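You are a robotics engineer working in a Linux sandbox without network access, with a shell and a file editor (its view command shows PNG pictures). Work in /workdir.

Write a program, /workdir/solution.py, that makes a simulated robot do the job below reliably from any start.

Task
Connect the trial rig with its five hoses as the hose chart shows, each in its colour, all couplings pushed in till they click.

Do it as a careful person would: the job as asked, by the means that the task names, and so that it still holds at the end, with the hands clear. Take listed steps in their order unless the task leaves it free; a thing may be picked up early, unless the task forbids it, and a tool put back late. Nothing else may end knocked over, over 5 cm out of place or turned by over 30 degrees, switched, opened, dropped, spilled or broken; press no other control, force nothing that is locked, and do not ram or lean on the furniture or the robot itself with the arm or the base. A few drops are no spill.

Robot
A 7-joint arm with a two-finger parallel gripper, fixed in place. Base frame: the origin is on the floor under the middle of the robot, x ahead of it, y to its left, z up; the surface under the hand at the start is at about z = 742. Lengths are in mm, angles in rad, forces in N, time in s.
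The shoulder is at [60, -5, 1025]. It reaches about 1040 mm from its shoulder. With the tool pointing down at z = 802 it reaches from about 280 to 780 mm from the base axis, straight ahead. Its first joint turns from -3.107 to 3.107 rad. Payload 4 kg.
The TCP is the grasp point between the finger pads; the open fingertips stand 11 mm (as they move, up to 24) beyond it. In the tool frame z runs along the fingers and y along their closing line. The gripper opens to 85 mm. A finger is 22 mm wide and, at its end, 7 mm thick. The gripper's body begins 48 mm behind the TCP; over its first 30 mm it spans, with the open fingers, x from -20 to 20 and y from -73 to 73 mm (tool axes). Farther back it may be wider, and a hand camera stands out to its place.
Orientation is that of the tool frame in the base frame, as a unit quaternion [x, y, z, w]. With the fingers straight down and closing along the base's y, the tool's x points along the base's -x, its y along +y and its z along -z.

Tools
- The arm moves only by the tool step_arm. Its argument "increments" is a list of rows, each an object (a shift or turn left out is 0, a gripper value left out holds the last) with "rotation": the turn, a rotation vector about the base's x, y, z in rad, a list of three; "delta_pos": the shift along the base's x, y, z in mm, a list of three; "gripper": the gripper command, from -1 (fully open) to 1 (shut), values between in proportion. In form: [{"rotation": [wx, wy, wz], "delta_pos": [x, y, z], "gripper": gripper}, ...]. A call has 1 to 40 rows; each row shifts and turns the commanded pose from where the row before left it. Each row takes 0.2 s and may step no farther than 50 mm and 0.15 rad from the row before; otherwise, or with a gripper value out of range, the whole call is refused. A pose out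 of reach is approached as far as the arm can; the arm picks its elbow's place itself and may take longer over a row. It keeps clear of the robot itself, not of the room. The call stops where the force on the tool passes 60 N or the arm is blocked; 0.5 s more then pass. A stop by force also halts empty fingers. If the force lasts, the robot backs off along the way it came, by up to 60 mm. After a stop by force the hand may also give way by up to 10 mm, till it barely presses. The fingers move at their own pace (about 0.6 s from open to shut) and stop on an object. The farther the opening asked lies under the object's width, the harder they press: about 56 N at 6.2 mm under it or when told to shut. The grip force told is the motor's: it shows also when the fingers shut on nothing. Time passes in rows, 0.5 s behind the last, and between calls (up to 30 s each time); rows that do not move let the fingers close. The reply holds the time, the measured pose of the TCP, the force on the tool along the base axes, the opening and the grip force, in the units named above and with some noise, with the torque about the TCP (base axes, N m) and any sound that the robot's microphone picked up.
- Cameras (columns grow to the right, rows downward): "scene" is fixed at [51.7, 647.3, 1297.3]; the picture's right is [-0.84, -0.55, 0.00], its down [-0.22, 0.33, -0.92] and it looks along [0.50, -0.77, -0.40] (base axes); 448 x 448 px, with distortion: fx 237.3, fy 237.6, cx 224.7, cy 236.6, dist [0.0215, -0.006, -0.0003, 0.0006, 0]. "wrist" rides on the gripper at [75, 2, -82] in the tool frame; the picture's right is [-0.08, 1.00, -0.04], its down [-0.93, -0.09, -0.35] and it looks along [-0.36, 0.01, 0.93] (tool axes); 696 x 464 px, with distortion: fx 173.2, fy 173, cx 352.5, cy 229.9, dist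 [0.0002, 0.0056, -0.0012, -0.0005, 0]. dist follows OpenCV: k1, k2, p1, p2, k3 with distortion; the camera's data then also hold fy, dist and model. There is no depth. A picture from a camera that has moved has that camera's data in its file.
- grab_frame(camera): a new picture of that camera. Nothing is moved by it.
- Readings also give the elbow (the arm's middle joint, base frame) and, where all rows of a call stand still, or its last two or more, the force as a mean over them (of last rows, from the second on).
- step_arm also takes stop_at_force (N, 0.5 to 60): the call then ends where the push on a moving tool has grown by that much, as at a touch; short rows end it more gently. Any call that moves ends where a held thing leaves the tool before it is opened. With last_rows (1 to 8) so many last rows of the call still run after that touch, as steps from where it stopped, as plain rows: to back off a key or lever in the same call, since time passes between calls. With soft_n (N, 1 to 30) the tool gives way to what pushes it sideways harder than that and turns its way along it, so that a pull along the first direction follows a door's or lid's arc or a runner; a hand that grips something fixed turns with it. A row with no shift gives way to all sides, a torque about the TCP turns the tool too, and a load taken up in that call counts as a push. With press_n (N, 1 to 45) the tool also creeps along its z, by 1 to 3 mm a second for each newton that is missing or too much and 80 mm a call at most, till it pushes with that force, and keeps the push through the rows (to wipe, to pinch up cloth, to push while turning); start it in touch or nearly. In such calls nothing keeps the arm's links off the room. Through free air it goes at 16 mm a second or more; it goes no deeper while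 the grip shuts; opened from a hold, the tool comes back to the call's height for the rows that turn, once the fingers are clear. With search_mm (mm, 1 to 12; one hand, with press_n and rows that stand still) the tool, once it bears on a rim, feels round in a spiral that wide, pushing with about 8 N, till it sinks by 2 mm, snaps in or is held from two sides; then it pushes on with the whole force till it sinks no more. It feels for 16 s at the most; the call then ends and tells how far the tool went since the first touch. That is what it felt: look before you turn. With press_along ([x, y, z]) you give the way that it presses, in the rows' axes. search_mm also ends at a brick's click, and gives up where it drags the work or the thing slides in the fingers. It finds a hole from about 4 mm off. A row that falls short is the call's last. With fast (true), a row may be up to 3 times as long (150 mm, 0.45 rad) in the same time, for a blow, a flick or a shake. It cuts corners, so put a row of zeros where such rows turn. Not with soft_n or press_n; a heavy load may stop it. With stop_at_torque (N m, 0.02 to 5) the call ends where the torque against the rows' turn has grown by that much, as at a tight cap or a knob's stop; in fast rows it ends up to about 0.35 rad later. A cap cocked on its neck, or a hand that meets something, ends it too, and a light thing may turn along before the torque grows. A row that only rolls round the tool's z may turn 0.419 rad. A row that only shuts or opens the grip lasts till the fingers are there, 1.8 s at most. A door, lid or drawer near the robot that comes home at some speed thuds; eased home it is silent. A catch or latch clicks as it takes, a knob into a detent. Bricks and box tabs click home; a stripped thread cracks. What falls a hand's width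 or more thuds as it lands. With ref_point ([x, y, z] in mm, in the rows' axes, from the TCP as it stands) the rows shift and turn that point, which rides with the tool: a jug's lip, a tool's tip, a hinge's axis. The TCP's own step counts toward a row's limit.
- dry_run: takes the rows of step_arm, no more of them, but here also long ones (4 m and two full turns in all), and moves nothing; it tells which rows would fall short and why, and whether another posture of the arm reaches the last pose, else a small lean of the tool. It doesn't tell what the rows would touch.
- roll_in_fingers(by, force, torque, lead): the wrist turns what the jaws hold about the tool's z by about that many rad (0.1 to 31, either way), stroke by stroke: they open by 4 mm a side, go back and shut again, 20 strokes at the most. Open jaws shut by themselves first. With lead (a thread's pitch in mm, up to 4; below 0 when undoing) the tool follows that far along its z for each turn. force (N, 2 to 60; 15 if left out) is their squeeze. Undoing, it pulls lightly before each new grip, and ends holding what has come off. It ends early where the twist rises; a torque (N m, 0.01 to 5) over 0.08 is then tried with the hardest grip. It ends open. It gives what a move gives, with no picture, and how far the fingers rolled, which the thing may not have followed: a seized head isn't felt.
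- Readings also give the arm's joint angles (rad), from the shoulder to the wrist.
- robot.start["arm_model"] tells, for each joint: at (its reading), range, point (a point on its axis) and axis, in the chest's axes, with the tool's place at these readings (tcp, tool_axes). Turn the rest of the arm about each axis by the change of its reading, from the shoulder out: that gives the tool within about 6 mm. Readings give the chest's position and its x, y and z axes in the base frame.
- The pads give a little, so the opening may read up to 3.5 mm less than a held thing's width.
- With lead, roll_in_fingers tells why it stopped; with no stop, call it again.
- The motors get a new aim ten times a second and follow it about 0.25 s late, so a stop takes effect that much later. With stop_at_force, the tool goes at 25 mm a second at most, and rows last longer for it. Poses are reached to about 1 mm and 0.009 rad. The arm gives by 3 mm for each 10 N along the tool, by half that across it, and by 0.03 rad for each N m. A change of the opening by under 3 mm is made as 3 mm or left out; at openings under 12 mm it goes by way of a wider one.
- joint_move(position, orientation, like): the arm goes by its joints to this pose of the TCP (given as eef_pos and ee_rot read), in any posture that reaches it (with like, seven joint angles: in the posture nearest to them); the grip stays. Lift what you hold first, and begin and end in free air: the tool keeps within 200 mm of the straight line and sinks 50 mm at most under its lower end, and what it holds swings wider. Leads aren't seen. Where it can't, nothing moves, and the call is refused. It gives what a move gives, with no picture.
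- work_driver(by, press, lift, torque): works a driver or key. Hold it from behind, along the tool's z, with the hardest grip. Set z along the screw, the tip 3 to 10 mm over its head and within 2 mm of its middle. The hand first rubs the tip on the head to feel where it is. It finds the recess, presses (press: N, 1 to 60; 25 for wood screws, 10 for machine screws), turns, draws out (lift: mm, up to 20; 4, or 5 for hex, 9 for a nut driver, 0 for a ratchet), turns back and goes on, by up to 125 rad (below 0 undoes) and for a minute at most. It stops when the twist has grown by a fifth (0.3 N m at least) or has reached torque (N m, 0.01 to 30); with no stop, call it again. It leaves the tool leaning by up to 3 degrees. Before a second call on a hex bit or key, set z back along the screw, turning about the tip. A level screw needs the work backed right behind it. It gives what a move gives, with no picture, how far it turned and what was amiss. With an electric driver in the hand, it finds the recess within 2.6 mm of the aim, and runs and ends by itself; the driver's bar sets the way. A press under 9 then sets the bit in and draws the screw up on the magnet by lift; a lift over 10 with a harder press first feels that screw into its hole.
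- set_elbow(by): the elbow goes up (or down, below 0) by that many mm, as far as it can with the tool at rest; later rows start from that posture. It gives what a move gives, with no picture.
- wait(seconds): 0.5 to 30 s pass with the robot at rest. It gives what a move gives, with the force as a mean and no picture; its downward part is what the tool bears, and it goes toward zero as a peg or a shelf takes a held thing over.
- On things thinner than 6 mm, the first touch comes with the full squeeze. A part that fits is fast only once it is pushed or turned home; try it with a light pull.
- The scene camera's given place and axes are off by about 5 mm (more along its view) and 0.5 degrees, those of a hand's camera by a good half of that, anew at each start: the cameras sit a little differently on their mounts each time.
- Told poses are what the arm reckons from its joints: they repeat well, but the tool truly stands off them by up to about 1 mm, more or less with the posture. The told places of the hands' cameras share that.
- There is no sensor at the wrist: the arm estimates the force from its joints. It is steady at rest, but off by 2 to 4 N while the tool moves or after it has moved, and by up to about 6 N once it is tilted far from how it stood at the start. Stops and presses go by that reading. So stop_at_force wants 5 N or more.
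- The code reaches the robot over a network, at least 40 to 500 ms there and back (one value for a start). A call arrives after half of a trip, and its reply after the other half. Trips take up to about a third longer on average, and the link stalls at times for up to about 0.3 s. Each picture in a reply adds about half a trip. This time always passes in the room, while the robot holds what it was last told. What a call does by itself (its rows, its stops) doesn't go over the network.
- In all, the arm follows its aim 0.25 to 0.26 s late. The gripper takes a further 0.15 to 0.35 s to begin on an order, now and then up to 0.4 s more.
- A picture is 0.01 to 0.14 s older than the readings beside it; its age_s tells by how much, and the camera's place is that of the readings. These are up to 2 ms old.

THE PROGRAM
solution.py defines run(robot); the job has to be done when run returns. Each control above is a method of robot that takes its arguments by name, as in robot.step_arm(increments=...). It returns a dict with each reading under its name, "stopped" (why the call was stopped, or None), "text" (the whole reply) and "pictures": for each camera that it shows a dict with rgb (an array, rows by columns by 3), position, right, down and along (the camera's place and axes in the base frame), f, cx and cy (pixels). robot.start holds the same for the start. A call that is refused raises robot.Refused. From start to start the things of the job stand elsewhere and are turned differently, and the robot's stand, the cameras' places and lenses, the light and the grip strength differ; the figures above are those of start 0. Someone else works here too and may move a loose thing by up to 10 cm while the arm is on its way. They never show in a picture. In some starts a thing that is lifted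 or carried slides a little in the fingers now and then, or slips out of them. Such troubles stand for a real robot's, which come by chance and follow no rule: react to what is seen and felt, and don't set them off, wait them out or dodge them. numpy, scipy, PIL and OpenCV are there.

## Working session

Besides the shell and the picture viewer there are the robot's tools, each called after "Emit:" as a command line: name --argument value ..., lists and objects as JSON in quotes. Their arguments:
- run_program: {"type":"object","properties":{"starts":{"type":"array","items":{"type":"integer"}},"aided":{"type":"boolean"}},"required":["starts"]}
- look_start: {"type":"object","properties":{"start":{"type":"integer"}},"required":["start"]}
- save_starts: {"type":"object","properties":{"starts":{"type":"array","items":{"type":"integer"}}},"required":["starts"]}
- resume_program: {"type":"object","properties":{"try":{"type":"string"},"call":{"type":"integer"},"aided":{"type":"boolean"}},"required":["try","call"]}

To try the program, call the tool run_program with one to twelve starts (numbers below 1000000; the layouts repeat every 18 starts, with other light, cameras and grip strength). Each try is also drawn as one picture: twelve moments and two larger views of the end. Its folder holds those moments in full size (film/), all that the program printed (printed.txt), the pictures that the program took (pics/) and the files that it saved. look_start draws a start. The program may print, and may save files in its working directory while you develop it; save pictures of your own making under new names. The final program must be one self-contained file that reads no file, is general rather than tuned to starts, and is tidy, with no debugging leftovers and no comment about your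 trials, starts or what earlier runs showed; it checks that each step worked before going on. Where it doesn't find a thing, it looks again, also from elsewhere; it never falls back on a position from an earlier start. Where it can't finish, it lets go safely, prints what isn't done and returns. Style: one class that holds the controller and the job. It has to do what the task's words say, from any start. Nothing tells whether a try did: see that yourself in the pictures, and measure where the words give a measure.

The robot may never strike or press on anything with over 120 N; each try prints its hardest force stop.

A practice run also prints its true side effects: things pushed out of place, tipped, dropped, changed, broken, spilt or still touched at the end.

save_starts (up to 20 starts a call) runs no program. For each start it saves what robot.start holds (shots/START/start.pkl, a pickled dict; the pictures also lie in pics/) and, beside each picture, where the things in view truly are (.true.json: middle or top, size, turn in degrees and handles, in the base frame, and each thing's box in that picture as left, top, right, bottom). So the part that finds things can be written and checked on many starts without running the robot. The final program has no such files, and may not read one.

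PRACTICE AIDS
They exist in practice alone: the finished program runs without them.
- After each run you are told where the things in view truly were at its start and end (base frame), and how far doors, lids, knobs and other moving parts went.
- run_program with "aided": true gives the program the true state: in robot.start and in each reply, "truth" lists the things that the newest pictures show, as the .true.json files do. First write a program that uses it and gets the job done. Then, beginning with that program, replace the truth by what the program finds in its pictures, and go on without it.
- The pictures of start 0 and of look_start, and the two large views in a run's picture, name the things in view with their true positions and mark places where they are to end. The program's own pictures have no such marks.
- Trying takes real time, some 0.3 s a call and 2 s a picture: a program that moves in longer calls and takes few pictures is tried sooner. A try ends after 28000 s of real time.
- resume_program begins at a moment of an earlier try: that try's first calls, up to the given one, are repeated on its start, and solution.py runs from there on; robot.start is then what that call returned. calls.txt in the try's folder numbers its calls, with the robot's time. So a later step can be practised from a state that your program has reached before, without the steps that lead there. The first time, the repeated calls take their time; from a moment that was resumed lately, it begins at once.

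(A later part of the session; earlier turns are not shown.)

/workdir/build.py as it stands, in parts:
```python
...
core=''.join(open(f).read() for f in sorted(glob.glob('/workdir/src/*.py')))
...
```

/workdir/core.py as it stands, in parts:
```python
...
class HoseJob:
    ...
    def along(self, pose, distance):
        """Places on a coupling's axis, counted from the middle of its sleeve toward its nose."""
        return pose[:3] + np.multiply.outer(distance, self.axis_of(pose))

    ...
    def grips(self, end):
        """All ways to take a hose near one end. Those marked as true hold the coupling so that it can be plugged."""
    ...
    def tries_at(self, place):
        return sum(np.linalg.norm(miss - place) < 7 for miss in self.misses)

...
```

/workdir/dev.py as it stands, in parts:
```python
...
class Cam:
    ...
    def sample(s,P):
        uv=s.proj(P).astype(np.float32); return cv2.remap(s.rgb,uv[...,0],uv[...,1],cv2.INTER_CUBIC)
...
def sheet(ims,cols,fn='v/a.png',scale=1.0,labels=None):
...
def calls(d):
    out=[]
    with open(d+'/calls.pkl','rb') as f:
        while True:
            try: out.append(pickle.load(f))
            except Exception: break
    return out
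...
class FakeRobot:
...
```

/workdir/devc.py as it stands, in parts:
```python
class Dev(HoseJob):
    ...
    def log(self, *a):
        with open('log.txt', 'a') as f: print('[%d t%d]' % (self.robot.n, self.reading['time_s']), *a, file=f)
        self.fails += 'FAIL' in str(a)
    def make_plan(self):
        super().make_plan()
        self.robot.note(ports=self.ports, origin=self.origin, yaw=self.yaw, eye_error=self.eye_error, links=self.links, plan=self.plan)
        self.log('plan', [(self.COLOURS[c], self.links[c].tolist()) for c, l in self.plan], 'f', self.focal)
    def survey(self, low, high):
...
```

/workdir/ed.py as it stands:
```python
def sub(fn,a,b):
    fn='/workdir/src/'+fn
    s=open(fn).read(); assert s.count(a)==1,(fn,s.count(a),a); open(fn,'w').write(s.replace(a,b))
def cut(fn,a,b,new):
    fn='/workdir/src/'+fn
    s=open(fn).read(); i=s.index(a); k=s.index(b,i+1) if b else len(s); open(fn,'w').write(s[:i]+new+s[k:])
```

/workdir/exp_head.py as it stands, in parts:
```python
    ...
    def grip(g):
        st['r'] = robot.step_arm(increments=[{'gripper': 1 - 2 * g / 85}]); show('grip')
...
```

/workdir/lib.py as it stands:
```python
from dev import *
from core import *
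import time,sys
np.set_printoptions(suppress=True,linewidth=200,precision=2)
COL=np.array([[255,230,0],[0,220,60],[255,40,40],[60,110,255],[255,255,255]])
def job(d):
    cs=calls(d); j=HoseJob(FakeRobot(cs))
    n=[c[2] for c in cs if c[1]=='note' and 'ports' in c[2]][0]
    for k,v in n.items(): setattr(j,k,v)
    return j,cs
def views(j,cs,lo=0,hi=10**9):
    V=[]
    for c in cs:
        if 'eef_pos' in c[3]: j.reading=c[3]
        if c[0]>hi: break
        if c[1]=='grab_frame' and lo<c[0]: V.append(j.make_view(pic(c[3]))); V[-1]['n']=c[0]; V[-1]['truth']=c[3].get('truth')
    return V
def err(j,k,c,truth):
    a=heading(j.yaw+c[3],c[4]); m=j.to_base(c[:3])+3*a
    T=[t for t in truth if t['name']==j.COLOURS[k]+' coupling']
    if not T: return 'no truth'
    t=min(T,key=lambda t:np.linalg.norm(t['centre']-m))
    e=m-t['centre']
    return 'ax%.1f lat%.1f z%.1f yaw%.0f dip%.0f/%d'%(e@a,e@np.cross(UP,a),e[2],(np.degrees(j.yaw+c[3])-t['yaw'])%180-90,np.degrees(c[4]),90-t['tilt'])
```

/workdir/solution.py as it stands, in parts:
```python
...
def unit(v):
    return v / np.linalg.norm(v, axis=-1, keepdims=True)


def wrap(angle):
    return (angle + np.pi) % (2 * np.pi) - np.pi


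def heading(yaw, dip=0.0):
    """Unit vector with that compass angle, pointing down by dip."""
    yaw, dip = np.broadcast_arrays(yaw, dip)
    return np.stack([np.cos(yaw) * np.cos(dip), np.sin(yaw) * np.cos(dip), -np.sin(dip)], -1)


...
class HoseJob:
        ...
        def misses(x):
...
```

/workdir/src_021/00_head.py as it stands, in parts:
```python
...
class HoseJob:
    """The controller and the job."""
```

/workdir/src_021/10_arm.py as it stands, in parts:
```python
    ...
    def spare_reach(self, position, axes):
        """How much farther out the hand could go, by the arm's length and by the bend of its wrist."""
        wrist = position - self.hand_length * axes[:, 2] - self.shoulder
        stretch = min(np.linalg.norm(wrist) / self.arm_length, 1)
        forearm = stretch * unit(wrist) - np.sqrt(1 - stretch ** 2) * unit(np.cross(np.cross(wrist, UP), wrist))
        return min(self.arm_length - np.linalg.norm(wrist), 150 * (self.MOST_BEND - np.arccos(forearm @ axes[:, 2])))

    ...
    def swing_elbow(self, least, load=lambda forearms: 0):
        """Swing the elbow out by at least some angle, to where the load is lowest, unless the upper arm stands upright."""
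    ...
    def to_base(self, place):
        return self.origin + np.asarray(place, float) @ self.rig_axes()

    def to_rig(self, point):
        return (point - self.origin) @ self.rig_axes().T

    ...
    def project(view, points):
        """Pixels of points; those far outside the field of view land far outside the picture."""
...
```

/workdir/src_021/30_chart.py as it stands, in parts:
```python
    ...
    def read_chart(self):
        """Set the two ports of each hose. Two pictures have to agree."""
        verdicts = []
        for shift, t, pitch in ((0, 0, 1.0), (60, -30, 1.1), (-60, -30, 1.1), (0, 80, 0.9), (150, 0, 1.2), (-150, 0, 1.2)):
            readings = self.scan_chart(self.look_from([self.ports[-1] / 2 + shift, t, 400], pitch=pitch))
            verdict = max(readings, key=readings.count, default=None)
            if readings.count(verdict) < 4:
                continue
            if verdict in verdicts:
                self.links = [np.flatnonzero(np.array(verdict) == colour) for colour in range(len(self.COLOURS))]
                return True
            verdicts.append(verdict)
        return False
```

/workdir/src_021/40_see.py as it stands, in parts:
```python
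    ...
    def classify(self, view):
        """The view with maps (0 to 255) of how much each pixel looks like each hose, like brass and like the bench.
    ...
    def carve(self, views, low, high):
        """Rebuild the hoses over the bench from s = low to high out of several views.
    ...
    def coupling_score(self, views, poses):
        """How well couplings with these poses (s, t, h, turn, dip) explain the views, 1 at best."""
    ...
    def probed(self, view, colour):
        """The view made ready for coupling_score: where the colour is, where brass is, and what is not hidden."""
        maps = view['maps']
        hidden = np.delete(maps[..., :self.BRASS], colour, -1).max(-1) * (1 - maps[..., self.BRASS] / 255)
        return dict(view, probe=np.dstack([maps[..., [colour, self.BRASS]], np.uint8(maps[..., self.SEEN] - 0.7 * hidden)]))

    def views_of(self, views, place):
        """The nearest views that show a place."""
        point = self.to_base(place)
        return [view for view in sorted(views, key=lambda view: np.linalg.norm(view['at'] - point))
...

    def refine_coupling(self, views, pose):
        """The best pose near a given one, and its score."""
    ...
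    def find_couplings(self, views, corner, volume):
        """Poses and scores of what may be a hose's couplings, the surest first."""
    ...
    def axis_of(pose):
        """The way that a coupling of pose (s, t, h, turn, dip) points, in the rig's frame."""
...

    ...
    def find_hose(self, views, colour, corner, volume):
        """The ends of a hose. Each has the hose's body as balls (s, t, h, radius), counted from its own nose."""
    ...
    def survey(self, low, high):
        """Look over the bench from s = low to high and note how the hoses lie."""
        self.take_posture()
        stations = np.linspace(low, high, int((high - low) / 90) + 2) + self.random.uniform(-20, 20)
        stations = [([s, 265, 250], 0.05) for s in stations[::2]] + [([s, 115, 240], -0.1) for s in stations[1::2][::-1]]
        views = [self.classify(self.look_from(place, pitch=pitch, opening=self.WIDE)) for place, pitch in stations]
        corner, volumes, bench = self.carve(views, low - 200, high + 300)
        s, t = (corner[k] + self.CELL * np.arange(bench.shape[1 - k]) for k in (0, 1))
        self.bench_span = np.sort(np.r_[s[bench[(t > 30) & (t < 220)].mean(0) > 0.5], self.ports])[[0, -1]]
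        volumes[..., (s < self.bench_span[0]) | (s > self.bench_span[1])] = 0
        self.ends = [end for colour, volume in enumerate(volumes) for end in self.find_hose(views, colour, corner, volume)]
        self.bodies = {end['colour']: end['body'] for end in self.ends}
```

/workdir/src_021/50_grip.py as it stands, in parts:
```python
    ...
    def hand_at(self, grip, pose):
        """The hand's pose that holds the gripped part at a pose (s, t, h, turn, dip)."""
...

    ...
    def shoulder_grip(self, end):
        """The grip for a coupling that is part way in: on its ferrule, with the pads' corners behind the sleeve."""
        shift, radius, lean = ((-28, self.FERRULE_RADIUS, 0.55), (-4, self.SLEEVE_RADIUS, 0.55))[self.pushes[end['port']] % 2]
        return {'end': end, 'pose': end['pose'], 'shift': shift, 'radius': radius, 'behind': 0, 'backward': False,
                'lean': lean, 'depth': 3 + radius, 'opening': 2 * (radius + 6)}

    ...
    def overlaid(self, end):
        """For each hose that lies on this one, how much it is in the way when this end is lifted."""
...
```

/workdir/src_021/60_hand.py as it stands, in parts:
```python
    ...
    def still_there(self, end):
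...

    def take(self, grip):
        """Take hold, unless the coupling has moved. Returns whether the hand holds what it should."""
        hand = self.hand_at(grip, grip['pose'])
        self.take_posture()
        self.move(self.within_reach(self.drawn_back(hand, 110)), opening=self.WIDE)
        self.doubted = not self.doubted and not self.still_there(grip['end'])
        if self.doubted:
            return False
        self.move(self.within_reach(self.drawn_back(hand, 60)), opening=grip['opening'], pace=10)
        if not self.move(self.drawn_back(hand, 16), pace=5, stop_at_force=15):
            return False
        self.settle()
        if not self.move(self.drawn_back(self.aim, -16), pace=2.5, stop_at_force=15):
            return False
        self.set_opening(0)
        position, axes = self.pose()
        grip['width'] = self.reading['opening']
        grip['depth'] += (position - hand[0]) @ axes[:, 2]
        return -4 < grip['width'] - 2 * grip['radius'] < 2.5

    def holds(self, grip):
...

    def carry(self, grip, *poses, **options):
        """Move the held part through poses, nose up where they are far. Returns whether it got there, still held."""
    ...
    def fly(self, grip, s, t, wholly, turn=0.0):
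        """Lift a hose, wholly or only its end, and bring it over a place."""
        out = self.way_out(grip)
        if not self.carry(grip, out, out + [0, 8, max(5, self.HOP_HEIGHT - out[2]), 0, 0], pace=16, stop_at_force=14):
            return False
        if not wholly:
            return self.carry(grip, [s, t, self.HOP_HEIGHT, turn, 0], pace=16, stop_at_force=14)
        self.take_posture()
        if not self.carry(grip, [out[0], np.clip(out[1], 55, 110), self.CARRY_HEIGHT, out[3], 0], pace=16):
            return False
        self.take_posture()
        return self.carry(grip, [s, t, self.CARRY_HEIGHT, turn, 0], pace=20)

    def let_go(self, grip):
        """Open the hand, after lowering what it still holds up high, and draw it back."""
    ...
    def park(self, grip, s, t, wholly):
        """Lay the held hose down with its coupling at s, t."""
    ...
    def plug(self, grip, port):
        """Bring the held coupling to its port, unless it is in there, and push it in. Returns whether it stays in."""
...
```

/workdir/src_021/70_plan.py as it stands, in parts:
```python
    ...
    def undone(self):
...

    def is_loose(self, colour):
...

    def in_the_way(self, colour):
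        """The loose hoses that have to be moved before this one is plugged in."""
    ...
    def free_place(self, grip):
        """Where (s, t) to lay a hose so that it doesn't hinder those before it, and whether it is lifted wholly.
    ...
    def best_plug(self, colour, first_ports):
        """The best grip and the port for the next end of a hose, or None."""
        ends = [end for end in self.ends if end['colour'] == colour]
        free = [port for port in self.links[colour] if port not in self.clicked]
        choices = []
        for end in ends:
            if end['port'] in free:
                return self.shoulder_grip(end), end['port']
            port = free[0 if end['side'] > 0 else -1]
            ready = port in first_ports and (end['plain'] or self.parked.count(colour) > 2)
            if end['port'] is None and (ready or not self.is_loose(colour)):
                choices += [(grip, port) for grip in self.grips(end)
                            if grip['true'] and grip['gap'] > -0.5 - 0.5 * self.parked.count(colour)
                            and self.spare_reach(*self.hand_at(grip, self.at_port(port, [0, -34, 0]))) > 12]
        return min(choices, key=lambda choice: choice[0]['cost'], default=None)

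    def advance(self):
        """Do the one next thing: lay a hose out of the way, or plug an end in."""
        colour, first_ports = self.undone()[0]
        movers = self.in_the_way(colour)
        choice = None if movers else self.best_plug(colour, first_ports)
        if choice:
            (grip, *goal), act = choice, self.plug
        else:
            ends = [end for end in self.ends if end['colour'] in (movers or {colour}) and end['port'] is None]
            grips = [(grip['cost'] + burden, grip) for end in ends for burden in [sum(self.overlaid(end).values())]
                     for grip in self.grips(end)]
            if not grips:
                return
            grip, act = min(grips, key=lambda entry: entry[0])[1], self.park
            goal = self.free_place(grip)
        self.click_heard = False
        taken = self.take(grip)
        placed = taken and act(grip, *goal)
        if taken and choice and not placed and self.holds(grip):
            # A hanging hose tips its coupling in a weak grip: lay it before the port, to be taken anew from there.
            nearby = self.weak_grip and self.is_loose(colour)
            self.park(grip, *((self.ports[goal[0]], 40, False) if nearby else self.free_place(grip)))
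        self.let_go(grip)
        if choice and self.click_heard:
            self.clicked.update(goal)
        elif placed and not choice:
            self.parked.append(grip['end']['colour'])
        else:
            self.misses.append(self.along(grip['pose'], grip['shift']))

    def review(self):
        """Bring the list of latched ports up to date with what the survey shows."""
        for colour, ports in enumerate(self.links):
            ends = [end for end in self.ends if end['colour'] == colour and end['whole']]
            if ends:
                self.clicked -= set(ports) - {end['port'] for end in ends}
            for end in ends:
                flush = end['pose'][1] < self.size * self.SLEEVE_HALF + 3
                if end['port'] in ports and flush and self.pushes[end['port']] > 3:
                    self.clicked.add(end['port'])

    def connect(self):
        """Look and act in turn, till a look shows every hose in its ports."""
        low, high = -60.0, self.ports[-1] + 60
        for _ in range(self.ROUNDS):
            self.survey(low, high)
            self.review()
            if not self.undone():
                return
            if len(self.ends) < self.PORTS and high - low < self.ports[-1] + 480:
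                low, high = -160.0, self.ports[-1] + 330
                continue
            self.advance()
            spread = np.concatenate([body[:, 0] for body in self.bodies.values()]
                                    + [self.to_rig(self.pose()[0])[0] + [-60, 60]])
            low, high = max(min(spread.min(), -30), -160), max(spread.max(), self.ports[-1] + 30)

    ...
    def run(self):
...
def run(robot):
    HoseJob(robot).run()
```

View /workdir/v/a.png

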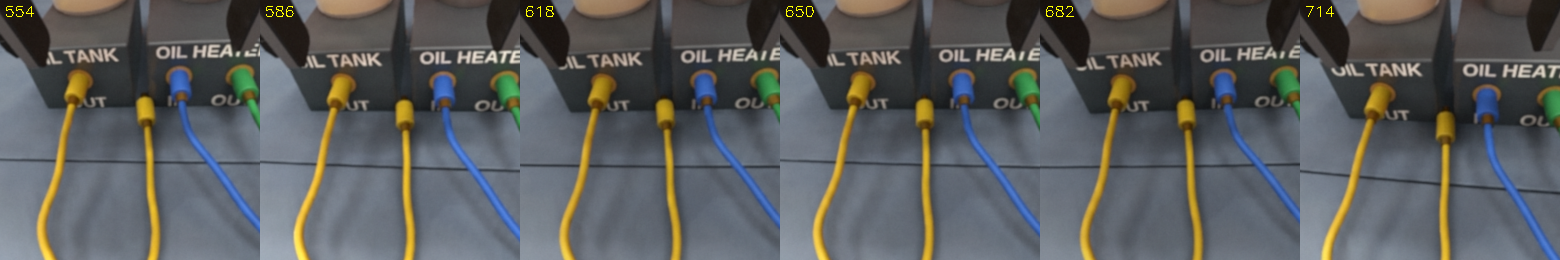

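```bash
cd /workdir && python3 - <<'E'
from ed import *
sub('70_plan.py','''            if end['port'] is None and (ready or not self.is_loose(colour)):
                choices += [(grip, port) for grip in self.grips(end)
                            if grip['true'] and grip['gap'] > -0.5 - 0.5 * self.parked.count(colour)
''','''            # Each laying down that hasn't helped allows a tighter grip, each miss at this place a less tight one.
            least_gap = min(1.5 * self.tries_at(self.along(end['pose'], -6)) - 1.2 * self.parked.count(colour), -0.5)
            if end['port'] is None and (ready or not self.is_loose(colour)):
                choices += [(grip, port) for grip in self.grips(end) if grip['true'] and grip['gap'] > least_gap
''')
sub('60_hand.py',"self.doubted = not self.doubted and not self.still_there(grip['end'])","self.doubted = not self.doubted and grip['end']['port'] is None and not self.still_there(grip['end'])")
E
python3 build.py; awk 'length>120{print FILENAME":"FNR": "$0}' src/*.py; sed -n 1,48p src/10_arm.py; python3 - <<'E'
import re
s=open('/workdir/core.py').read()
for n in sorted(set(re.findall(r'def (\w+)',s))|set(re.findall(r'\b[A-Z][A-Z_]{2,}\b',s))|set(re.findall(r'self\.(\w+)',s))):
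    if len(re.findall(r'\b'+n+r'\b',s))<2: print('unused',n)
E
```

```text
src/10_arm.py:106:         """Swing the elbow out by at least some angle, to where the load is lowest, unless the upper arm stands upright."""
src/10_arm.py:118:         self.swing_elbow(0.2, lambda forearms: np.abs([forearms, unit(np.cross(forearms, along))] @ moment).max(0).clip(0.62))
src/30_chart.py:37:         for shift, t, pitch in ((0, 0, 1.0), (60, -30, 1.1), (-60, -30, 1.1), (0, 80, 0.9), (150, 0, 1.2), (-150, 0, 1.2)):
src/40_see.py:84:                     total += cv2.warpPerspective(half, warp, s.shape[::-1], flags=cv2.INTER_LINEAR | cv2.WARP_INVERSE_MAP)
src/40_see.py:126:         return dict(view, probe=np.dstack([maps[..., [colour, self.BRASS]], np.uint8(maps[..., self.SEEN] - 0.7 * hidden)]))
src/40_see.py:183:         """Follow a hose from one coupling's tail, to the other's if that is known. Returns poses that point to start."""
src/40_see.py:194:             inside = ndimage.map_coordinates(volume, ((poses[:, :3] - corner) / self.CELL).T[::-1], order=1, mode='nearest')
src/40_see.py:205:                 final = merit if goal is None else merit - 0.3 * gap[keep] - 3 * self.axis_of(poses[keep]) @ self.axis_of(goal)
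src/40_see.py:252:         stations = [([s, 265, 250], 0.05) for s in stations[::2]] + [([s, 115, 240], -0.1) for s in stations[1::2][::-1]]
src/40_see.py:258:         self.ends = [end for colour, volume in enumerate(volumes) for end in self.find_hose(views, colour, corner, volume)]
src/50_grip.py:46:             spots.append((np.r_[body[k, :3], np.arctan2(-s, -t), -np.arcsin(h)], 0, self.HOSE_RADIUS, run[k], 3 + run[k] / 3))
src/50_grip.py:56:             pose = np.r_[pose[:3] + aside * heading(-pose[3]), wrap(pose[3] + np.pi * backward), pose[4] * (-1) ** backward]
src/50_grip.py:67:             grip['cost'] = (cost + 0.5 * (7 - margin) + 0.8 * abs(aside) + 8 * abs(grip['lean'] - 0.25) + max(0, 4 - depth)
src/50_grip.py:76:         shift, radius, lean = ((-28, self.FERRULE_RADIUS, 0.55), (-4, self.SLEEVE_RADIUS, 0.55))[self.pushes[end['port']] % 2]
src/70_plan.py:57:             beyond += max(0, *(30 - self.spare_reach(*self.hand_at(grip, [edge, 70, 10, 0, 0])) for edge in (low, high)))
src/70_plan.py:59:                         * (0.8 if other in undone[len(before):] else 2) for other, body in self.bodies.items() if other != colour)
    BENCH_GUESS = 740.0
    PORT_HEIGHT, PORT_GAP, UNIT_SIZE = 38.5, 51.55, 72.0
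    RING_RADIUS, BORE_RADIUS = 12.0, 4.0
    PORTS = 10
    COLOURS = ('yellow', 'green', 'red', 'blue', 'white')
    HUES = (275, 226, 349, 126)
    CHART_DISTANCE = 380.0
    BRASS, BENCH, SEEN = 5, 6, 7
    SLEEVE_RADIUS, SLEEVE_HALF, NOSE, NIPPLE, TAIL = 8.1, 12.0, 26.0, 13.5, 20.0
    OUTLINE = np.array([[22.5, 16, 6, 0, -6, -15], [3.5, 3.5, 8.5, 8.5, 8.5, 4.5]])
    RIMS = ((12.0, 7.8, -1.1, 1.1, 1), (-12.2, 8.0, -1.1, 1.1, 0.5), (-12.2, 8.0, 1.65, 2.35, 0.25),
            (-12.2, 8.0, -2.35, -1.65, 0.25), (-12.5, 5.0, -1.1, 1.1, 1), (-20.5, 3.0, -1.0, 1.0, 1))
    WIDE, MOST_TURN, LEG_GAP, ROUNDS = 85.0, 1.8, 62.0, 60
    PUSHES = ((35.0, 0.03), (45.0, 0.045))
    DABS = ((0, 0.5), (0, 2.5), (0, -1.5), (2, 0.5), (-2, 0.5), (0, 4.5), (0, -3.5), (2, 2.5), (-2, 2.5), (2, -1.5),
            (-2, -1.5))
    CARRY_HEIGHT, HOP_HEIGHT = 310.0, 78.0
    HOSE_LENGTH, HOSE_RADIUS, FERRULE_RADIUS = 312.0, 3.0, 4.5
    CELL, STRIDE = 2.0, 6.0
    LEVELS = np.arange(-30.0, 86.0, 2.0)
    MOST_BEND = 2.0
    STAGING = ((400, 100, 360, 0.4), (480, 100, 400, 0.9), (500, 100, 420, 1.3), (420, -100, 400, 0.6))
    POSTURE = [-0.3, 0.3, -0.8, 1.9, -2.65, -0.8, -0.6]

    def __init__(self, robot):
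        self.robot = robot
        self.reading = robot.start
        self.aim = self.pose()
        model = robot.start['arm_model']
        joints = np.array(model['point'])
        self.shoulder = joints[1] + robot.start['chest position']
        self.arm_length = np.linalg.norm(joints[3] - joints[1]) + np.linalg.norm(joints[5] - joints[3])
        self.hand_length = np.linalg.norm(joints[5] - model['tcp'])
        position, axes = self.pose()
        picture = robot.start['pictures']['wrist']
        self.eye = (picture['position'] - position) @ axes
        self.focal = picture['f']
        self.eye_error = np.zeros(6)
        self.origin, self.yaw = np.array([0.0, 0.0, self.BENCH_GUESS]), 0.0
        self.size, self.port_height = 1.0, self.PORT_HEIGHT
        self.ports = self.links = self.plan = self.bench_colour = self.bench_span = None
        self.ends, self.bodies = [], {}
        self.clicked, self.misses, self.parked = set(), [], []
        self.pushes = [0] * self.PORTS
        self.click_heard = self.doubted = self.weak_grip = False
        self.random = np.random.default_rng(0)

    # ------------------------------------------------------------------ arm
unused CHAIN_APPROX_SIMPLE
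unused INTER_NEAREST
unused MORPH_CLOSE
unused RETR_EXTERNAL
unused TCP
unused TM_CCOEFF_NORMED
unused WARP_INVERSE_MAP
unused ZXY
unused __init__
unused focal
```

```bash
cd /workdir && python3 - <<'E'
from ed import *
cut('10_arm.py','    BENCH_GUESS = 740.0','    def __init__','''    # The rig and its chart.
    BENCH_GUESS = 740.0
    PORTS = 10
    PORT_HEIGHT, PORT_GAP, UNIT_SIZE = 38.5, 51.55, 72.0
    RING_RADIUS, BORE_RADIUS = 12.0, 4.0
    CHART_DISTANCE = 380.0

    # The hoses. Places on a coupling count from the middle of its sleeve toward its nose.
    COLOURS = ('yellow', 'green', 'red', 'blue', 'white')
    HOSE_LENGTH, HOSE_RADIUS, LEG_GAP = 312.0, 3.0, 62.0
    SLEEVE_RADIUS, SLEEVE_HALF, FERRULE_RADIUS = 8.1, 12.0, 4.5
    NOSE, NIPPLE, TAIL = 26.0, 13.5, 20.0
    # Balls that fill a coupling: their places and their radii.
    OUTLINE = np.array([[22.5, 16, 6, 0, -6, -15], [3.5, 3.5, 8.5, 8.5, 8.5, 4.5]])
    # Arcs of a held coupling that the hand's camera sees: place, radius, first and last angle from the top, weight.
    RIMS = ((12.0, 7.8, -1.1, 1.1, 1), (-12.2, 8.0, -1.1, 1.1, 0.5), (-12.2, 8.0, 1.65, 2.35, 0.25),
            (-12.2, 8.0, -2.35, -1.65, 0.25), (-12.5, 5.0, -1.1, 1.1, 1), (-20.5, 3.0, -1.0, 1.0, 1))

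    # Seeing: the hoses' hues in degrees, the maps that follow those of the hoses, and the grid over the bench.
    HUES = (275, 226, 349, 126)
    BRASS, BENCH, SEEN = 5, 6, 7
    CELL, STRIDE = 2.0, 6.0
    LEVELS = np.arange(-30.0, 86.0, 2.0)

    # The arm: its joint angles at work, and free places (x, y, h, pitch) at which it can change to them.
    POSTURE = [-0.3, 0.3, -0.8, 1.9, -2.65, -0.8, -0.6]
    STAGING = ((400, 100, 360, 0.4), (480, 100, 400, 0.9), (500, 100, 420, 1.3), (420, -100, 400, 0.6))
    WIDE, MOST_TURN, MOST_BEND = 85.0, 1.8, 2.0

    # Handling: offsets (s, h) at which the tip is tried at a port, and pushes (force, nod).
    CARRY_HEIGHT, HOP_HEIGHT = 310.0, 78.0
    DABS = ((0, 0.5), (0, 2.5), (0, -1.5), (2, 0.5), (-2, 0.5), (0, 4.5), (0, -3.5), (2, 2.5), (-2, 2.5), (2, -1.5),
            (-2, -1.5))
    PUSHES = ((35.0, 0.03), (45.0, 0.045))
    ROUNDS, IDLE_ROUNDS = 60, 9

''')
sub('10_arm.py',"        self.focal = picture['f']\n","")
sub('10_arm.py',"""        picture = robot.start['pictures']['wrist']
        self.eye = (picture['position'] - position) @ axes
""","""        self.eye = (robot.start['pictures']['wrist']['position'] - position) @ axes
""")
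sub('10_arm.py',"        self.pushes = [0] * self.PORTS\n","        self.pushes, self.idle = [0] * self.PORTS, 0\n")
sub('10_arm.py','"""Swing the elbow out by at least some angle, to where the load is lowest, unless the upper arm stands upright."""','"""Swing the elbow out by at least some angle, to where the load is lowest; not with the upper arm upright."""')
sub('10_arm.py','''        self.swing_elbow(0.2, lambda forearms: np.abs([forearms, unit(np.cross(forearms, along))] @ moment).max(0).clip(0.62))
''','''
        def load(forearms):
            return np.abs([forearms, unit(np.cross(forearms, along))] @ moment).max(0).clip(0.62)

        self.swing_elbow(0.2, load)
''')
sub('30_chart.py','''        verdicts = []
        for shift, t, pitch in ((0, 0, 1.0), (60, -30, 1.1), (-60, -30, 1.1), (0, 80, 0.9), (150, 0, 1.2), (-150, 0, 1.2)):
''','''        stations = ((0, 0, 1.0), (60, -30, 1.1), (-60, -30, 1.1), (0, 80, 0.9), (150, 0, 1.2), (-150, 0, 1.2))
        verdicts = []
        for shift, t, pitch in stations:
''')
sub('40_see.py','total += cv2.warpPerspective(half, warp, s.shape[::-1], flags=cv2.INTER_LINEAR | cv2.WARP_INVERSE_MAP)','''total += cv2.warpPerspective(half, warp, s.shape[::-1],
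                                                 flags=cv2.INTER_LINEAR | cv2.WARP_INVERSE_MAP)''')
sub('40_see.py','''        return dict(view, probe=np.dstack([maps[..., [colour, self.BRASS]], np.uint8(maps[..., self.SEEN] - 0.7 * hidden)]))''','''        shown = np.uint8(maps[..., self.SEEN] - 0.7 * hidden)
        return dict(view, probe=np.dstack([maps[..., [colour, self.BRASS]], shown]))''')
sub('40_see.py',"""Follow a hose from one coupling's tail, to the other's if that is known. Returns poses that point to start.""","""Follow a hose from one coupling's tail, to the other's if known. Returns poses that point to the start.""")
sub('40_see.py','''            inside = ndimage.map_coordinates(volume, ((poses[:, :3] - corner) / self.CELL).T[::-1], order=1, mode='nearest')
''','''            indices = ((poses[:, :3] - corner) / self.CELL).T[::-1]
            inside = ndimage.map_coordinates(volume, indices, order=1, mode='nearest')
''')
sub('40_see.py','''                final = merit if goal is None else merit - 0.3 * gap[keep] - 3 * self.axis_of(poses[keep]) @ self.axis_of(goal)
''','''                final = merit
                if goal is not None:
                    final = merit - 0.3 * gap[keep] - 3 * self.axis_of(poses[keep]) @ self.axis_of(goal)
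''')
sub('40_see.py','''        stations = np.linspace(low, high, int((high - low) / 90) + 2) + self.random.uniform(-20, 20)
        stations = [([s, 265, 250], 0.05) for s in stations[::2]] + [([s, 115, 240], -0.1) for s in stations[1::2][::-1]]
''','''        stops = np.linspace(low, high, int((high - low) / 90) + 2) + self.random.uniform(-20, 20)
        stations = [([s, 265, 250], 0.05) for s in stops[::2]] + [([s, 115, 240], -0.1) for s in stops[1::2][::-1]]
''')
sub('40_see.py','''enumerate(volumes) for end in self.find_hose(views, colour, corner, volume)]''','''enumerate(volumes)
                     for end in self.find_hose(views, colour, corner, volume)]''')
sub('50_grip.py','''            spots.append((np.r_[body[k, :3], np.arctan2(-s, -t), -np.arcsin(h)], 0, self.HOSE_RADIUS, run[k], 3 + run[k] / 3))
''','''            pose = np.r_[body[k, :3], np.arctan2(-s, -t), -np.arcsin(h)]
            spots.append((pose, 0, self.HOSE_RADIUS, run[k], 3 + run[k] / 3))
''')
sub('50_grip.py','''            pose = np.r_[pose[:3] + aside * heading(-pose[3]), wrap(pose[3] + np.pi * backward), pose[4] * (-1) ** backward]
            shift = -shift if backward else shift
''','''            pose = np.r_[pose[:3] + aside * heading(-pose[3]), pose[3:]]
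            if backward:
                pose, shift = np.r_[pose[:3], wrap(pose[3] + np.pi), -pose[4]], -shift
''')
sub('50_grip.py','''8 * abs(grip['lean'] - 0.25) + max(0, 4 - depth)
                            + 3 * max(0, 2 - grip['gap']) + 0.7 * np.max(2 - gaps, initial=0) + 4 * tried)''','''8 * abs(grip['lean'] - 0.25) + 4 * tried
                            + max(0, 4 - depth) + 3 * max(0, 2 - grip['gap']) + 0.7 * np.max(2 - gaps, initial=0))''')
sub('50_grip.py','''        """The grip for a coupling that is part way in: on its ferrule, with the pads' corners behind the sleeve."""
        shift, radius, lean = ((-28, self.FERRULE_RADIUS, 0.55), (-4, self.SLEEVE_RADIUS, 0.55))[self.pushes[end['port']] % 2]
''','''        """The grip for a coupling that is part way in: with the pads' corners behind its sleeve, or else on it."""
        shift, radius = (-4, self.SLEEVE_RADIUS) if self.pushes[end['port']] % 2 else (-28, self.FERRULE_RADIUS)
''')
sub('50_grip.py',"'lean': lean, 'depth': 3 + radius","'lean': 0.55, 'depth': 3 + radius")
sub('70_plan.py','''            beyond += max(0, *(30 - self.spare_reach(*self.hand_at(grip, [edge, 70, 10, 0, 0])) for edge in (low, high)))
            crowd = sum(max(0, np.minimum(body[:, 0] - low, high - body[:, 0]).max() + 28)
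                        * (0.8 if other in undone[len(before):] else 2) for other, body in self.bodies.items() if other != colour)
''','''            beyond += 30 - min(30, *(self.spare_reach(*self.hand_at(grip, [at, 70, 10, 0, 0])) for at in (low, high)))
            crowd = sum(max(0, np.minimum(body[:, 0] - low, high - body[:, 0]).max() + 28)
                        * (0.8 if other in undone[len(before):] else 2)
                        for other, body in self.bodies.items() if other != colour)
''')
sub('60_hand.py','''        if not self.carry(grip, [out[0], np.clip(out[1], 55, 110), self.CARRY_HEIGHT, out[3], 0], pace=16):
''','''        aloft = [out[0], np.clip(out[1], 55, 110), self.CARRY_HEIGHT, out[3], 0]
        if not self.carry(grip, aloft, pace=16, stop_at_force=20):
''')
cut('70_plan.py','    def advance(self):','    def review(','''    def best_park(self, colours):
        """The best grip by which to move one of some hoses, or None."""
        choices = []
        for end in self.ends:
            if end['colour'] in colours and end['port'] is None:
                burden = sum(self.overlaid(end).values())
                choices += [(grip, grip['cost'] + burden) for grip in self.grips(end)]
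        return min(choices, key=lambda choice: choice[1], default=[None])[0]

    def try_park(self, grip):
        """Take a hose and lay it in a better place. Returns whether it lies there."""
        place = self.free_place(grip)
        placed = self.take(grip) and self.park(grip, *place)
        if placed:
            self.parked.append(grip['end']['colour'])
        return placed

    def try_plug(self, grip, port):
        """Take a coupling and plug it in, else lay it down again. Returns whether it clicked."""
        self.click_heard = False
        if self.take(grip) and not self.plug(grip, port) and self.holds(grip):
            if self.weak_grip and self.is_loose(grip['end']['colour']):
                # The hanging hose tips its coupling in a weak grip; from before the port a low lift will do.
                self.park(grip, self.ports[port], 40, False)
            else:
                self.park(grip, *self.free_place(grip))
        if self.click_heard:
            self.clicked.add(port)
        return self.click_heard

    def advance(self):
        """Do the one next thing: lay a hose out of the way, or plug an end in. A hose that stays unfound goes last."""
        colour, first_ports = self.undone()[0]
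        movers = self.in_the_way(colour)
        choice = None if movers else self.best_plug(colour, first_ports)
        grip = choice[0] if choice else self.best_park(movers or {colour})
        if grip is None:
            self.idle += 1
            if self.idle % 3 == 0:
                self.plan.sort(key=lambda entry: entry[0] == colour)
            return
        spot = self.along(grip['pose'], grip['shift'])
        try:
            if not (self.try_plug(*choice) if choice else self.try_park(grip)):
                self.misses.append(spot)
        finally:
            self.let_go(grip)

''')
sub('70_plan.py','            if not self.undone():\n','            if not self.undone() or self.idle >= self.IDLE_ROUNDS:\n')
s=open('devc.py').read().replace("'f', self.focal)","'f', self.robot.start['pictures']['wrist']['f'])"); open('devc.py','w').write(s)
E
python3 build.py; awk 'length>120{print FILENAME":"FNR": "$0}' solution.py; python3 -c "import solution"; grep -n -A1 '^$' solution.py | grep -B1 -E '^[0-9]+:$' | awk -F: '/:$/{if(p+1==$1)print "double blank",$1; p=$1}'; sed -n '/def best_plug/,/def best_park/p' solution.py; timeout 200 python3 t14.py 021_start115:592 021_start115:624 021_start115:656 021_start123:384; timeout 300 python3 t25.py 021_start11; timeout 200 python3 t20.py 021_start112:480 | tail -12
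```

```text
double blank 19
double blank 23
double blank 27
double blank 33
double blank 38
double blank 1188
    def best_plug(self, colour, first_ports):
        """The best grip and the port for the next end of a hose, or None."""
        ends = [end for end in self.ends if end['colour'] == colour]
        free = [port for port in self.links[colour] if port not in self.clicked]
        choices = []
        for end in ends:
            if end['port'] in free:
                return self.shoulder_grip(end), end['port']
            port = free[0 if end['side'] > 0 else -1]
            ready = port in first_ports and (end['plain'] or self.parked.count(colour) > 2)
            # Each laying down that hasn't helped allows a tighter grip, each miss at this place a less tight one.
            least_gap = min(1.5 * self.tries_at(self.along(end['pose'], -6)) - 1.2 * self.parked.count(colour), -0.5)
            if end['port'] is None and (ready or not self.is_loose(colour)):
                choices += [(grip, port) for grip in self.grips(end) if grip['true'] and grip['gap'] > least_gap
                            and self.spare_reach(*self.hand_at(grip, self.at_port(port, [0, -34, 0]))) > 12]
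        return min(choices, key=lambda choice: choice[0]['cost'], default=None)

    def best_park(self, colours):
021_start115:592 yellow set() None 0.2
021_start115:624 yellow set() None 0.2
021_start115:656 yellow set() (array([58.32, 13.7 ,  9.37,  0.09, -0.11]), {'shift': -9.0, 'lean': 0.2, 'opening': 24.2, 'gap': -2.2, 'depth': 5.4, 'cost': 20.8}, np.int64(3)) 0.2
021_start123:384 yellow set() (array([71.9 , 28.47, 10.22, -0.29, -0.18]), {'shift': -9.0, 'lean': 0.3, 'opening': 24.2, 'gap': 0.9, 'depth': 3.8, 'cost': 14.1}, np.int64(3)) 0.2
021_start110 55:y+1>-50 91:g+1>678 128:r-1>895 171:w-1>419 212:w-1>519 253:w-1>619 294:b-1>359 605:y-1>56 692:w+1>590
021_start112 55:w-1>680 91:y-1>833 131:g+1>863 274:r+1>395 508:y-1>54
021_start115 56:g-1>810 191:b+1>216 278:r-1>482 560:y-1>54 592:y-1>55 624:y-1>55 656:y-1>54 688:y-1>54
021_start116 55:y-1>40 88:r-1>775 126:g-1>413 163:w-1>929
021_start117 55:r+1>670 189:b+1>405 374:y-1>54 456:w+1>805
021_start119 55:y-1>40 91:g-1>775 411:w+1>590
021_start112:480 cpu 14.2 MB 248 488
   yellow [ 0.   10.94 38.5   0.    0.  ] False 0 ax1.3 lat-0.2 z-0.0 yaw-0 dip0/-2
   green [342.88  13.18  38.5    0.     0.  ] True 5 ax0.2 lat-0.8 z-0.0 yaw2 dip0/1
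   green [146.77  12.31  38.5    0.     0.  ] True 2 ax0.4 lat-0.8 z-0.0 yaw-0 dip0/0
   red [396.02  72.25   8.1   -0.03   0.  ] True None ax1.1 lat-0.7 z0.6 yaw1 dip0/0
   red [475.49  85.28   8.1   -0.26   0.  ] True None ax1.0 lat-0.0 z0.6 yaw-0 dip0/0
   blue [271.62  12.63  38.5    0.     0.  ] True 4 ax0.4 lat-0.6 z-0.0 yaw1 dip0/0
   blue [93.57 12.7  38.5   0.    0.  ] True 1 ax0.1 lat-0.7 z-0.0 yaw-0 dip0/0
   white [678.61  70.61   8.1    0.03   0.  ] True None ax0.1 lat-0.0 z0.6 yaw-0 dip0/0
   white [603.19  77.56   8.1    0.2    0.  ] True None ax-0.1 lat0.1 z0.6 yaw-1 dip0/0
```

```bash
cd /workdir && grep "take yellow" runs/021_start112/log.txt | cut -c1-130; cat t20.py; python3 - <<'E'
from lib import *
j,cs=job('runs/021_start112')
c=[c for c in cs if c[1]=='note' and 'survey' in c[2] and c[0]==472][0]
V=views(j,cs,c[2]['survey'][0],472)
T={tuple(np.round(j.to_rig(np.array(t['centre'])))) for v in V for t in v['truth'] if t['name']=='yellow coupling'}; print(T)
P=np.array(min(T,key=lambda p:p[2])); ims=[];ims2=[]
C=[j.classify(v) for v in V]
for v,cv in zip(V,C):
    q=j.project(v,j.to_base(P))
    if q[0]>0 and q[0]<696:
        k=4; M=np.array([[-k,0,110+k*q[0]],[0,-k,110+k*q[1]]])
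        ims.append(cv2.warpAffine(np.uint8(v['rgb']),M,(220,220),flags=cv2.INTER_CUBIC))
        ims2.append(cv2.warpAffine(np.ascontiguousarray(cv['maps'][...,[5,0,7]]),M,(220,220)))
sheet(ims+ims2,len(ims))
corner,vol,b=j.carve(C,-150,400)
print(j.find_couplings([j.probed(v,0) for v in C],corner,vol[0]/np.float32(255)))
near=j.views_of([j.probed(v,0) for v in C],P); print(len(near), j.refine_coupling(near,np.r_[P+[0,3,0],0,0]))
E
```

```text
[91 t182] take yellow [ 89. 149.   8.] [-1.02  0.  ] shi -3.0 beh 0.0 lea 0.2 ope 30.2 gap 20.0 wid 16.8 F48 ok
[423 t815] take yellow [748.  86.   8.] [0.31 0.  ] shi -3.0 beh 0.0 lea 0.3 ope 30.2 gap 17.8 wid 16.8 F47 ok
[508 t961] take yellow [80. 31.  8.] [-0.27  0.  ] shi -25.0 beh 0.0 lea 0.4 ope 23.0 gap 3.0 wid 5.1 F46 ok
[543 t1027] take yellow [55. 16.  8.] [-0.02  0.  ] shi -9.0 beh 0.0 lea 0.3 ope 30.2 gap -1.0 wid 16.4 F47 ok
# offline survey replay: run:call -> ends, time, memory
from lib import *
import resource
def replay(j,cs,N):
    n,low,high=N['survey']; V=[]
    hi=[c[0] for c in cs if c[2] is N][0]
    it=iter([c for c in cs if n<c[0]<=hi and c[1]=='grab_frame'])
    C={c[0]:c for c in cs if c[1]!='note'}
    def look(*a,**k):
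        c=next(it); j.reading=C[c[0]-1][3]; j.truth=c[3].get('truth'); j.T+=j.truth or []; return j.make_view(pic(c[3]))
    j.T=[]; j.look_from=look; j.take_posture=lambda:None; j.clicked=N['clicked']; j.survey(low,high)
if __name__=='__main__':
  for a in sys.argv[1:]:
    d,n=a.split(':'); j,cs=job('runs/'+d); m0=resource.getrusage(0).ru_maxrss
    N=[c for c in cs if c[1]=='note' and 'survey' in c[2] and c[0]<=int(n)][-1][2]
    t=time.process_time(); replay(j,cs,N)
    print(a,'cpu %.1f'%(time.process_time()-t),'MB',m0//1000,resource.getrusage(0).ru_maxrss//1000)
    for e in j.ends: print('  ',j.COLOURS[e['colour']],e['pose'],e['whole'],e['port'],err(j,e['colour'],e['pose'],j.T))
{(np.float64(81.0), np.float64(26.0), np.float64(8.0)), (np.float64(-0.0), np.float64(9.0), np.float64(39.0))}
[array([-0.24, 10.92, 40.2 , -0.06, -0.15,  0.55])]
5 (array([77.89, 29.62,  7.49, -0.19, -0.  ]), np.float64(0.4049209696387989))
```

View /workdir/v/a.png

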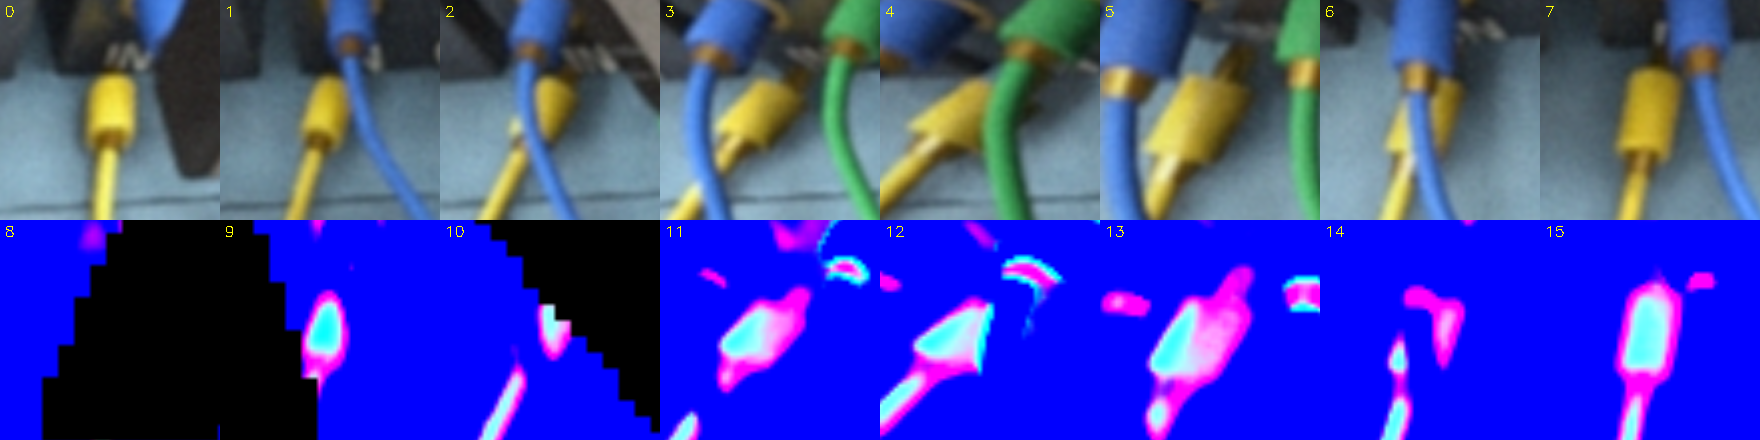

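```bash
cd /workdir && cat dev.py | head -30; cat > t34.py <<'E'
from lib import *
import glob,pickle
seen=set(); S={}
def first(d):
    out=[];f=open(d+'/calls.pkl','rb')
    while True:
        try: c=pickle.load(f)
        except EOFError: return None
        out.append(c)
        if c[1]=='note' and 'survey' in c[2]: return out
for d in sorted(glob.glob('runs/01[568]*')+glob.glob('runs/02*'))[::-1]:
    k=d.split('start')[1]
    if k in S: continue
    try: cs=first(d)
    except FileNotFoundError: continue
    if cs: S[k]=cs
pickle.dump(S,open('first.pkl','wb')); print(list(S))
E
python3 t34.py; cat > t35.py <<'E'
from lib import *
import pickle
S=pickle.load(open('first.pkl','rb'))
def mk(cs):
    j=HoseJob(FakeRobot(cs))
    for k,v in [c[2] for c in cs if c[1]=='note' and 'ports' in c[2]][0].items(): setattr(j,k,v)
    return j
if __name__=='__main__':
  for k,cs in S.items():
    j=mk(cs); N=cs[-1][2]; H={c:[] for c in range(6)}; C=[]
    for v in views(j,cs,N['survey'][0]):
        cv=j.classify(v); C.append(cv); rgb=cv2.GaussianBlur(v['rgb'],(0,0),.6)+10
        for e in N['ends']:
          for col,a in((e['colour'],[-5,0,5]),(5,[-17])):
            px=j.project(v,j.to_base(j.along(e['pose'],np.array(a))))[None]
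            if j.sample(cv['maps'][...,7],px).min()<250 or (col==5 and e['colour']!=4): continue
            for p in j.sample(rgb,px)[0]:
                t=np.log(p[[0,2]]/p[1])-j.bench_colour[:2]; li=p[0]/j.bench_colour[2]
                H[col].append([np.degrees(np.arctan2(t[1],t[0]))-(10*np.clip(li-1.5,-.4,.6) if col in(0,5) else 0),np.hypot(*t),li])
    o=[]
    for c,m in zip(range(6),j.HUES+(303,303)):
        h=np.array(H[c]); o.append('%+4.0f/%.2f'%(np.median((h[:,0]-m+180)%360-180),np.median(h[:,1])) if c!=4 else 'w%.2f/%.2f'%tuple(np.median(h[:,1:],0)))
    sc=[min(j.coupling_score(j.views_of([j.probed(v,c) for v in C],e['pose'][:3]),e['pose'][None])[0] for e in N['ends'] if e['colour']==c) for c in range(5)]
    print('%4s'%k,*o,np.array(sc),flush=True)
E
timeout 570 python3 t35.py
```

```text
import numpy as np, cv2, json, pickle, glob
class Cam:
    def __init__(s,p):
        s.rgb=np.asarray(p['rgb']); s.pos=np.array(p['position'],float)
        s.R=np.array([p['right'],p['down'],p['along']],float)
        s.K=np.array([[p['f'],0,p['cx']],[0,p.get('fy',p['f']),p['cy']],[0,0,1.]]); s.d=np.array(p.get('dist',np.zeros(5)),float)
    def proj(s,P):
        P=np.asarray(P,float); q=(P-s.pos)@s.R.T
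        z=np.maximum(q[...,2],1e-3); x=q[...,0]/z; y=q[...,1]/z; r2=np.minimum(x*x+y*y,6); k1,k2,p1,p2,k3=s.d
        g=1+k1*r2+k2*r2*r2
        return np.stack([s.K[0,0]*(x*g+2*p1*x*y+p2*(r2+2*x*x))+s.K[0,2], s.K[1,1]*(y*g+p1*(r2+2*y*y)+2*p2*x*y)+s.K[1,2]],-1)
    def ray(s,uv):
        uv=np.asarray(uv,float)
        n=cv2.undistortPointsIter(uv.reshape(-1,1,2),s.K,s.d,None,None,(3,50,1e-8)).reshape(-1,2)
        v=np.c_[n,np.ones(len(n))]@s.R; v/=np.linalg.norm(v,axis=1,keepdims=True)
        return v.reshape(uv.shape[:-1]+(3,))
    def onz(s,uv,z):
        v=s.ray(uv); return s.pos+v*((z-s.pos[2])/v[...,2:3])
    def sample(s,P):
        uv=s.proj(P).astype(np.float32); return cv2.remap(s.rgb,uv[...,0],uv[...,1],cv2.INTER_CUBIC)
def load(fn):
    p=json.load(open(fn.replace('.png','.json'))); p['rgb']=cv2.imread(fn)[...,::-1].copy(); return p
def tri(cs,uvs):
    A=np.zeros((3,3));b=np.zeros(3)
    for c,uv in zip(cs,uvs):
        v=c.ray(uv); M=np.eye(3)-np.outer(v,v); A+=M;b+=M@c.pos
    P=np.linalg.solve(A,b); return P,[np.round(c.proj(P)-uv,1) for c,uv in zip(cs,uvs)]
def save(fn,rgb): cv2.imwrite(fn,np.ascontiguousarray(rgb[...,::-1]))
def sheet(ims,cols,fn='v/a.png',scale=1.0,labels=None):
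    ims=[cv2.resize(np.ascontiguousarray(m),None,fx=scale,fy=scale,interpolation=cv2.INTER_AREA if scale<1 else cv2.INTER_CUBIC) for m in ims]
['123', '122', '119', '117', '116', '115', '112', '110', '109', '108', '6', '3', '16', '12', '11', '10', '5', '2', '17', '13', '7', '15', '14', '1', '9', '8', '4', '0']
 123   +1/1.08   +1/0.69  -17/1.22   -8/0.54 w0.21/2.06  -10/0.70 [0.79 0.84 0.84 0.79 0.78]
 122   +8/1.05   +6/0.89   +4/1.22   +8/0.41 w0.26/1.96   -4/0.63 [0.56 0.83 0.75 0.74 0.78]
 119   +7/0.71   +5/0.74   -1/1.03   +0/0.46 w0.14/1.83  -10/0.59 [0.72 0.9  0.93 0.89 0.84]
 117   -1/1.12   +5/0.83   -2/1.14   +7/0.50 w0.10/1.86  -11/0.72 [0.72 0.86 0.84 0.79 0.74]
 116   +7/1.19   +3/0.78   +4/1.08   -3/0.47 w0.17/1.85   +8/0.53 [0.68 0.77 0.78 0.77 0.58]
 115   +1/1.18   -2/0.81   -5/1.13   +2/0.57 w0.18/1.93  -14/0.74 [0.78 0.83 0.84 0.73 0.73]
 112   +7/0.87   +0/0.82   -6/1.13   -5/0.47 w0.18/1.74   +4/0.60 [0.68 0.76 0.79 0.75 0.63]
 110   -1/0.99   +5/0.84   -8/1.16   +6/0.47 w0.23/2.07   -2/0.58 [0.75 0.88 0.86 0.67 0.78]
 109   +4/0.86   +0/0.79   -2/0.99   +0/0.49 w0.10/1.83   +5/0.42 [0.65 0.83 0.85 0.82 0.69]
 108   +6/1.01   +7/0.75   -4/0.94   +2/0.37 w0.24/1.99   -9/0.54 [0.6  0.86 0.83 0.72 0.72]
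   6   +3/0.47   -4/0.91  -10/1.10   -0/0.56 w0.06/1.34  -10/0.44 [0.61 0.86 0.86 0.82 0.65]
   3   +7/0.99   +2/0.86   +6/1.00   +9/0.52 w0.18/1.74   -2/0.54 [0.59 0.81 0.84 0.77 0.75]
  16   +2/0.73   +1/0.78   -0/0.97   -1/0.52 w0.09/1.69   +8/0.41 [0.64 0.82 0.8  0.72 0.65]
  12   +7/0.80   +2/0.79   +1/1.13   -5/0.43 w0.18/2.04   -6/0.73 [0.8  0.87 0.86 0.84 0.78]
  11   +5/0.69   +8/0.79   +1/0.94  +11/0.53 w0.18/1.75   +1/0.50 [0.58 0.71 0.71 0.67 0.71]
  10   -0/0.94   +1/0.78   -6/0.97   +5/0.48 w0.17/1.82   -5/0.51 [0.71 0.9  0.85 0.86 0.78]
   5   +3/1.09   +1/0.81   -6/1.02   +3/0.49 w0.21/1.68  -12/0.73 [0.79 0.92 0.92 0.82 0.75]
   2   +7/0.70   +5/0.75   -0/1.07   -0/0.47 w0.19/1.97   +3/0.51 [0.71 0.87 0.84 0.7  0.74]
  17   +1/1.38   +5/0.87   -7/1.13   +3/0.43 w0.24/2.38  -14/0.56 [0.7  0.81 0.82 0.77 0.78]
  13   +6/0.74   -0/0.72   +1/0.92   -4/0.46 w0.09/1.75   -6/0.56 [0.65 0.77 0.82 0.77 0.71]
   7   +9/1.00   +7/0.78   +4/1.13   +5/0.50 w0.22/2.01   -6/0.61 [0.73 0.83 0.81 0.81 0.78]
  15   +2/1.04   +4/0.75   -0/1.16   +4/0.56 w0.20/2.14   -4/0.71 [0.8  0.86 0.85 0.8  0.84]
  14   +5/0.89   +0/0.79   -8/0.97   -0/0.43 w0.14/1.67  -11/0.65 [0.65 0.84 0.84 0.81 0.77]
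   1   +7/1.03   +1/0.91   -2/1.20   +3/0.49 w0.23/1.78   +6/0.63 [0.63 0.81 0.82 0.73 0.7 ]
   9   +3/1.52   +5/0.85   -5/1.21   +1/0.42 w0.23/2.11  -12/0.62 [0.68 0.82 0.81 0.74 0.77]
   8   +8/1.20  +10/0.84   +9/1.11   +9/0.42 w0.24/2.07   +6/0.77 [0.73 0.87 0.81 0.83 0.71]
   4   +2/0.88   -3/0.88  -10/1.19   -5/0.51 w0.16/2.11   -4/0.62 [0.75 0.78 0.79 0.79 0.74]
   0   -1/1.47   +1/1.03   -3/1.16  +11/0.57 w0.22/2.27  -15/0.64 [0.59 0.76 0.72 0.69 0.64]
```

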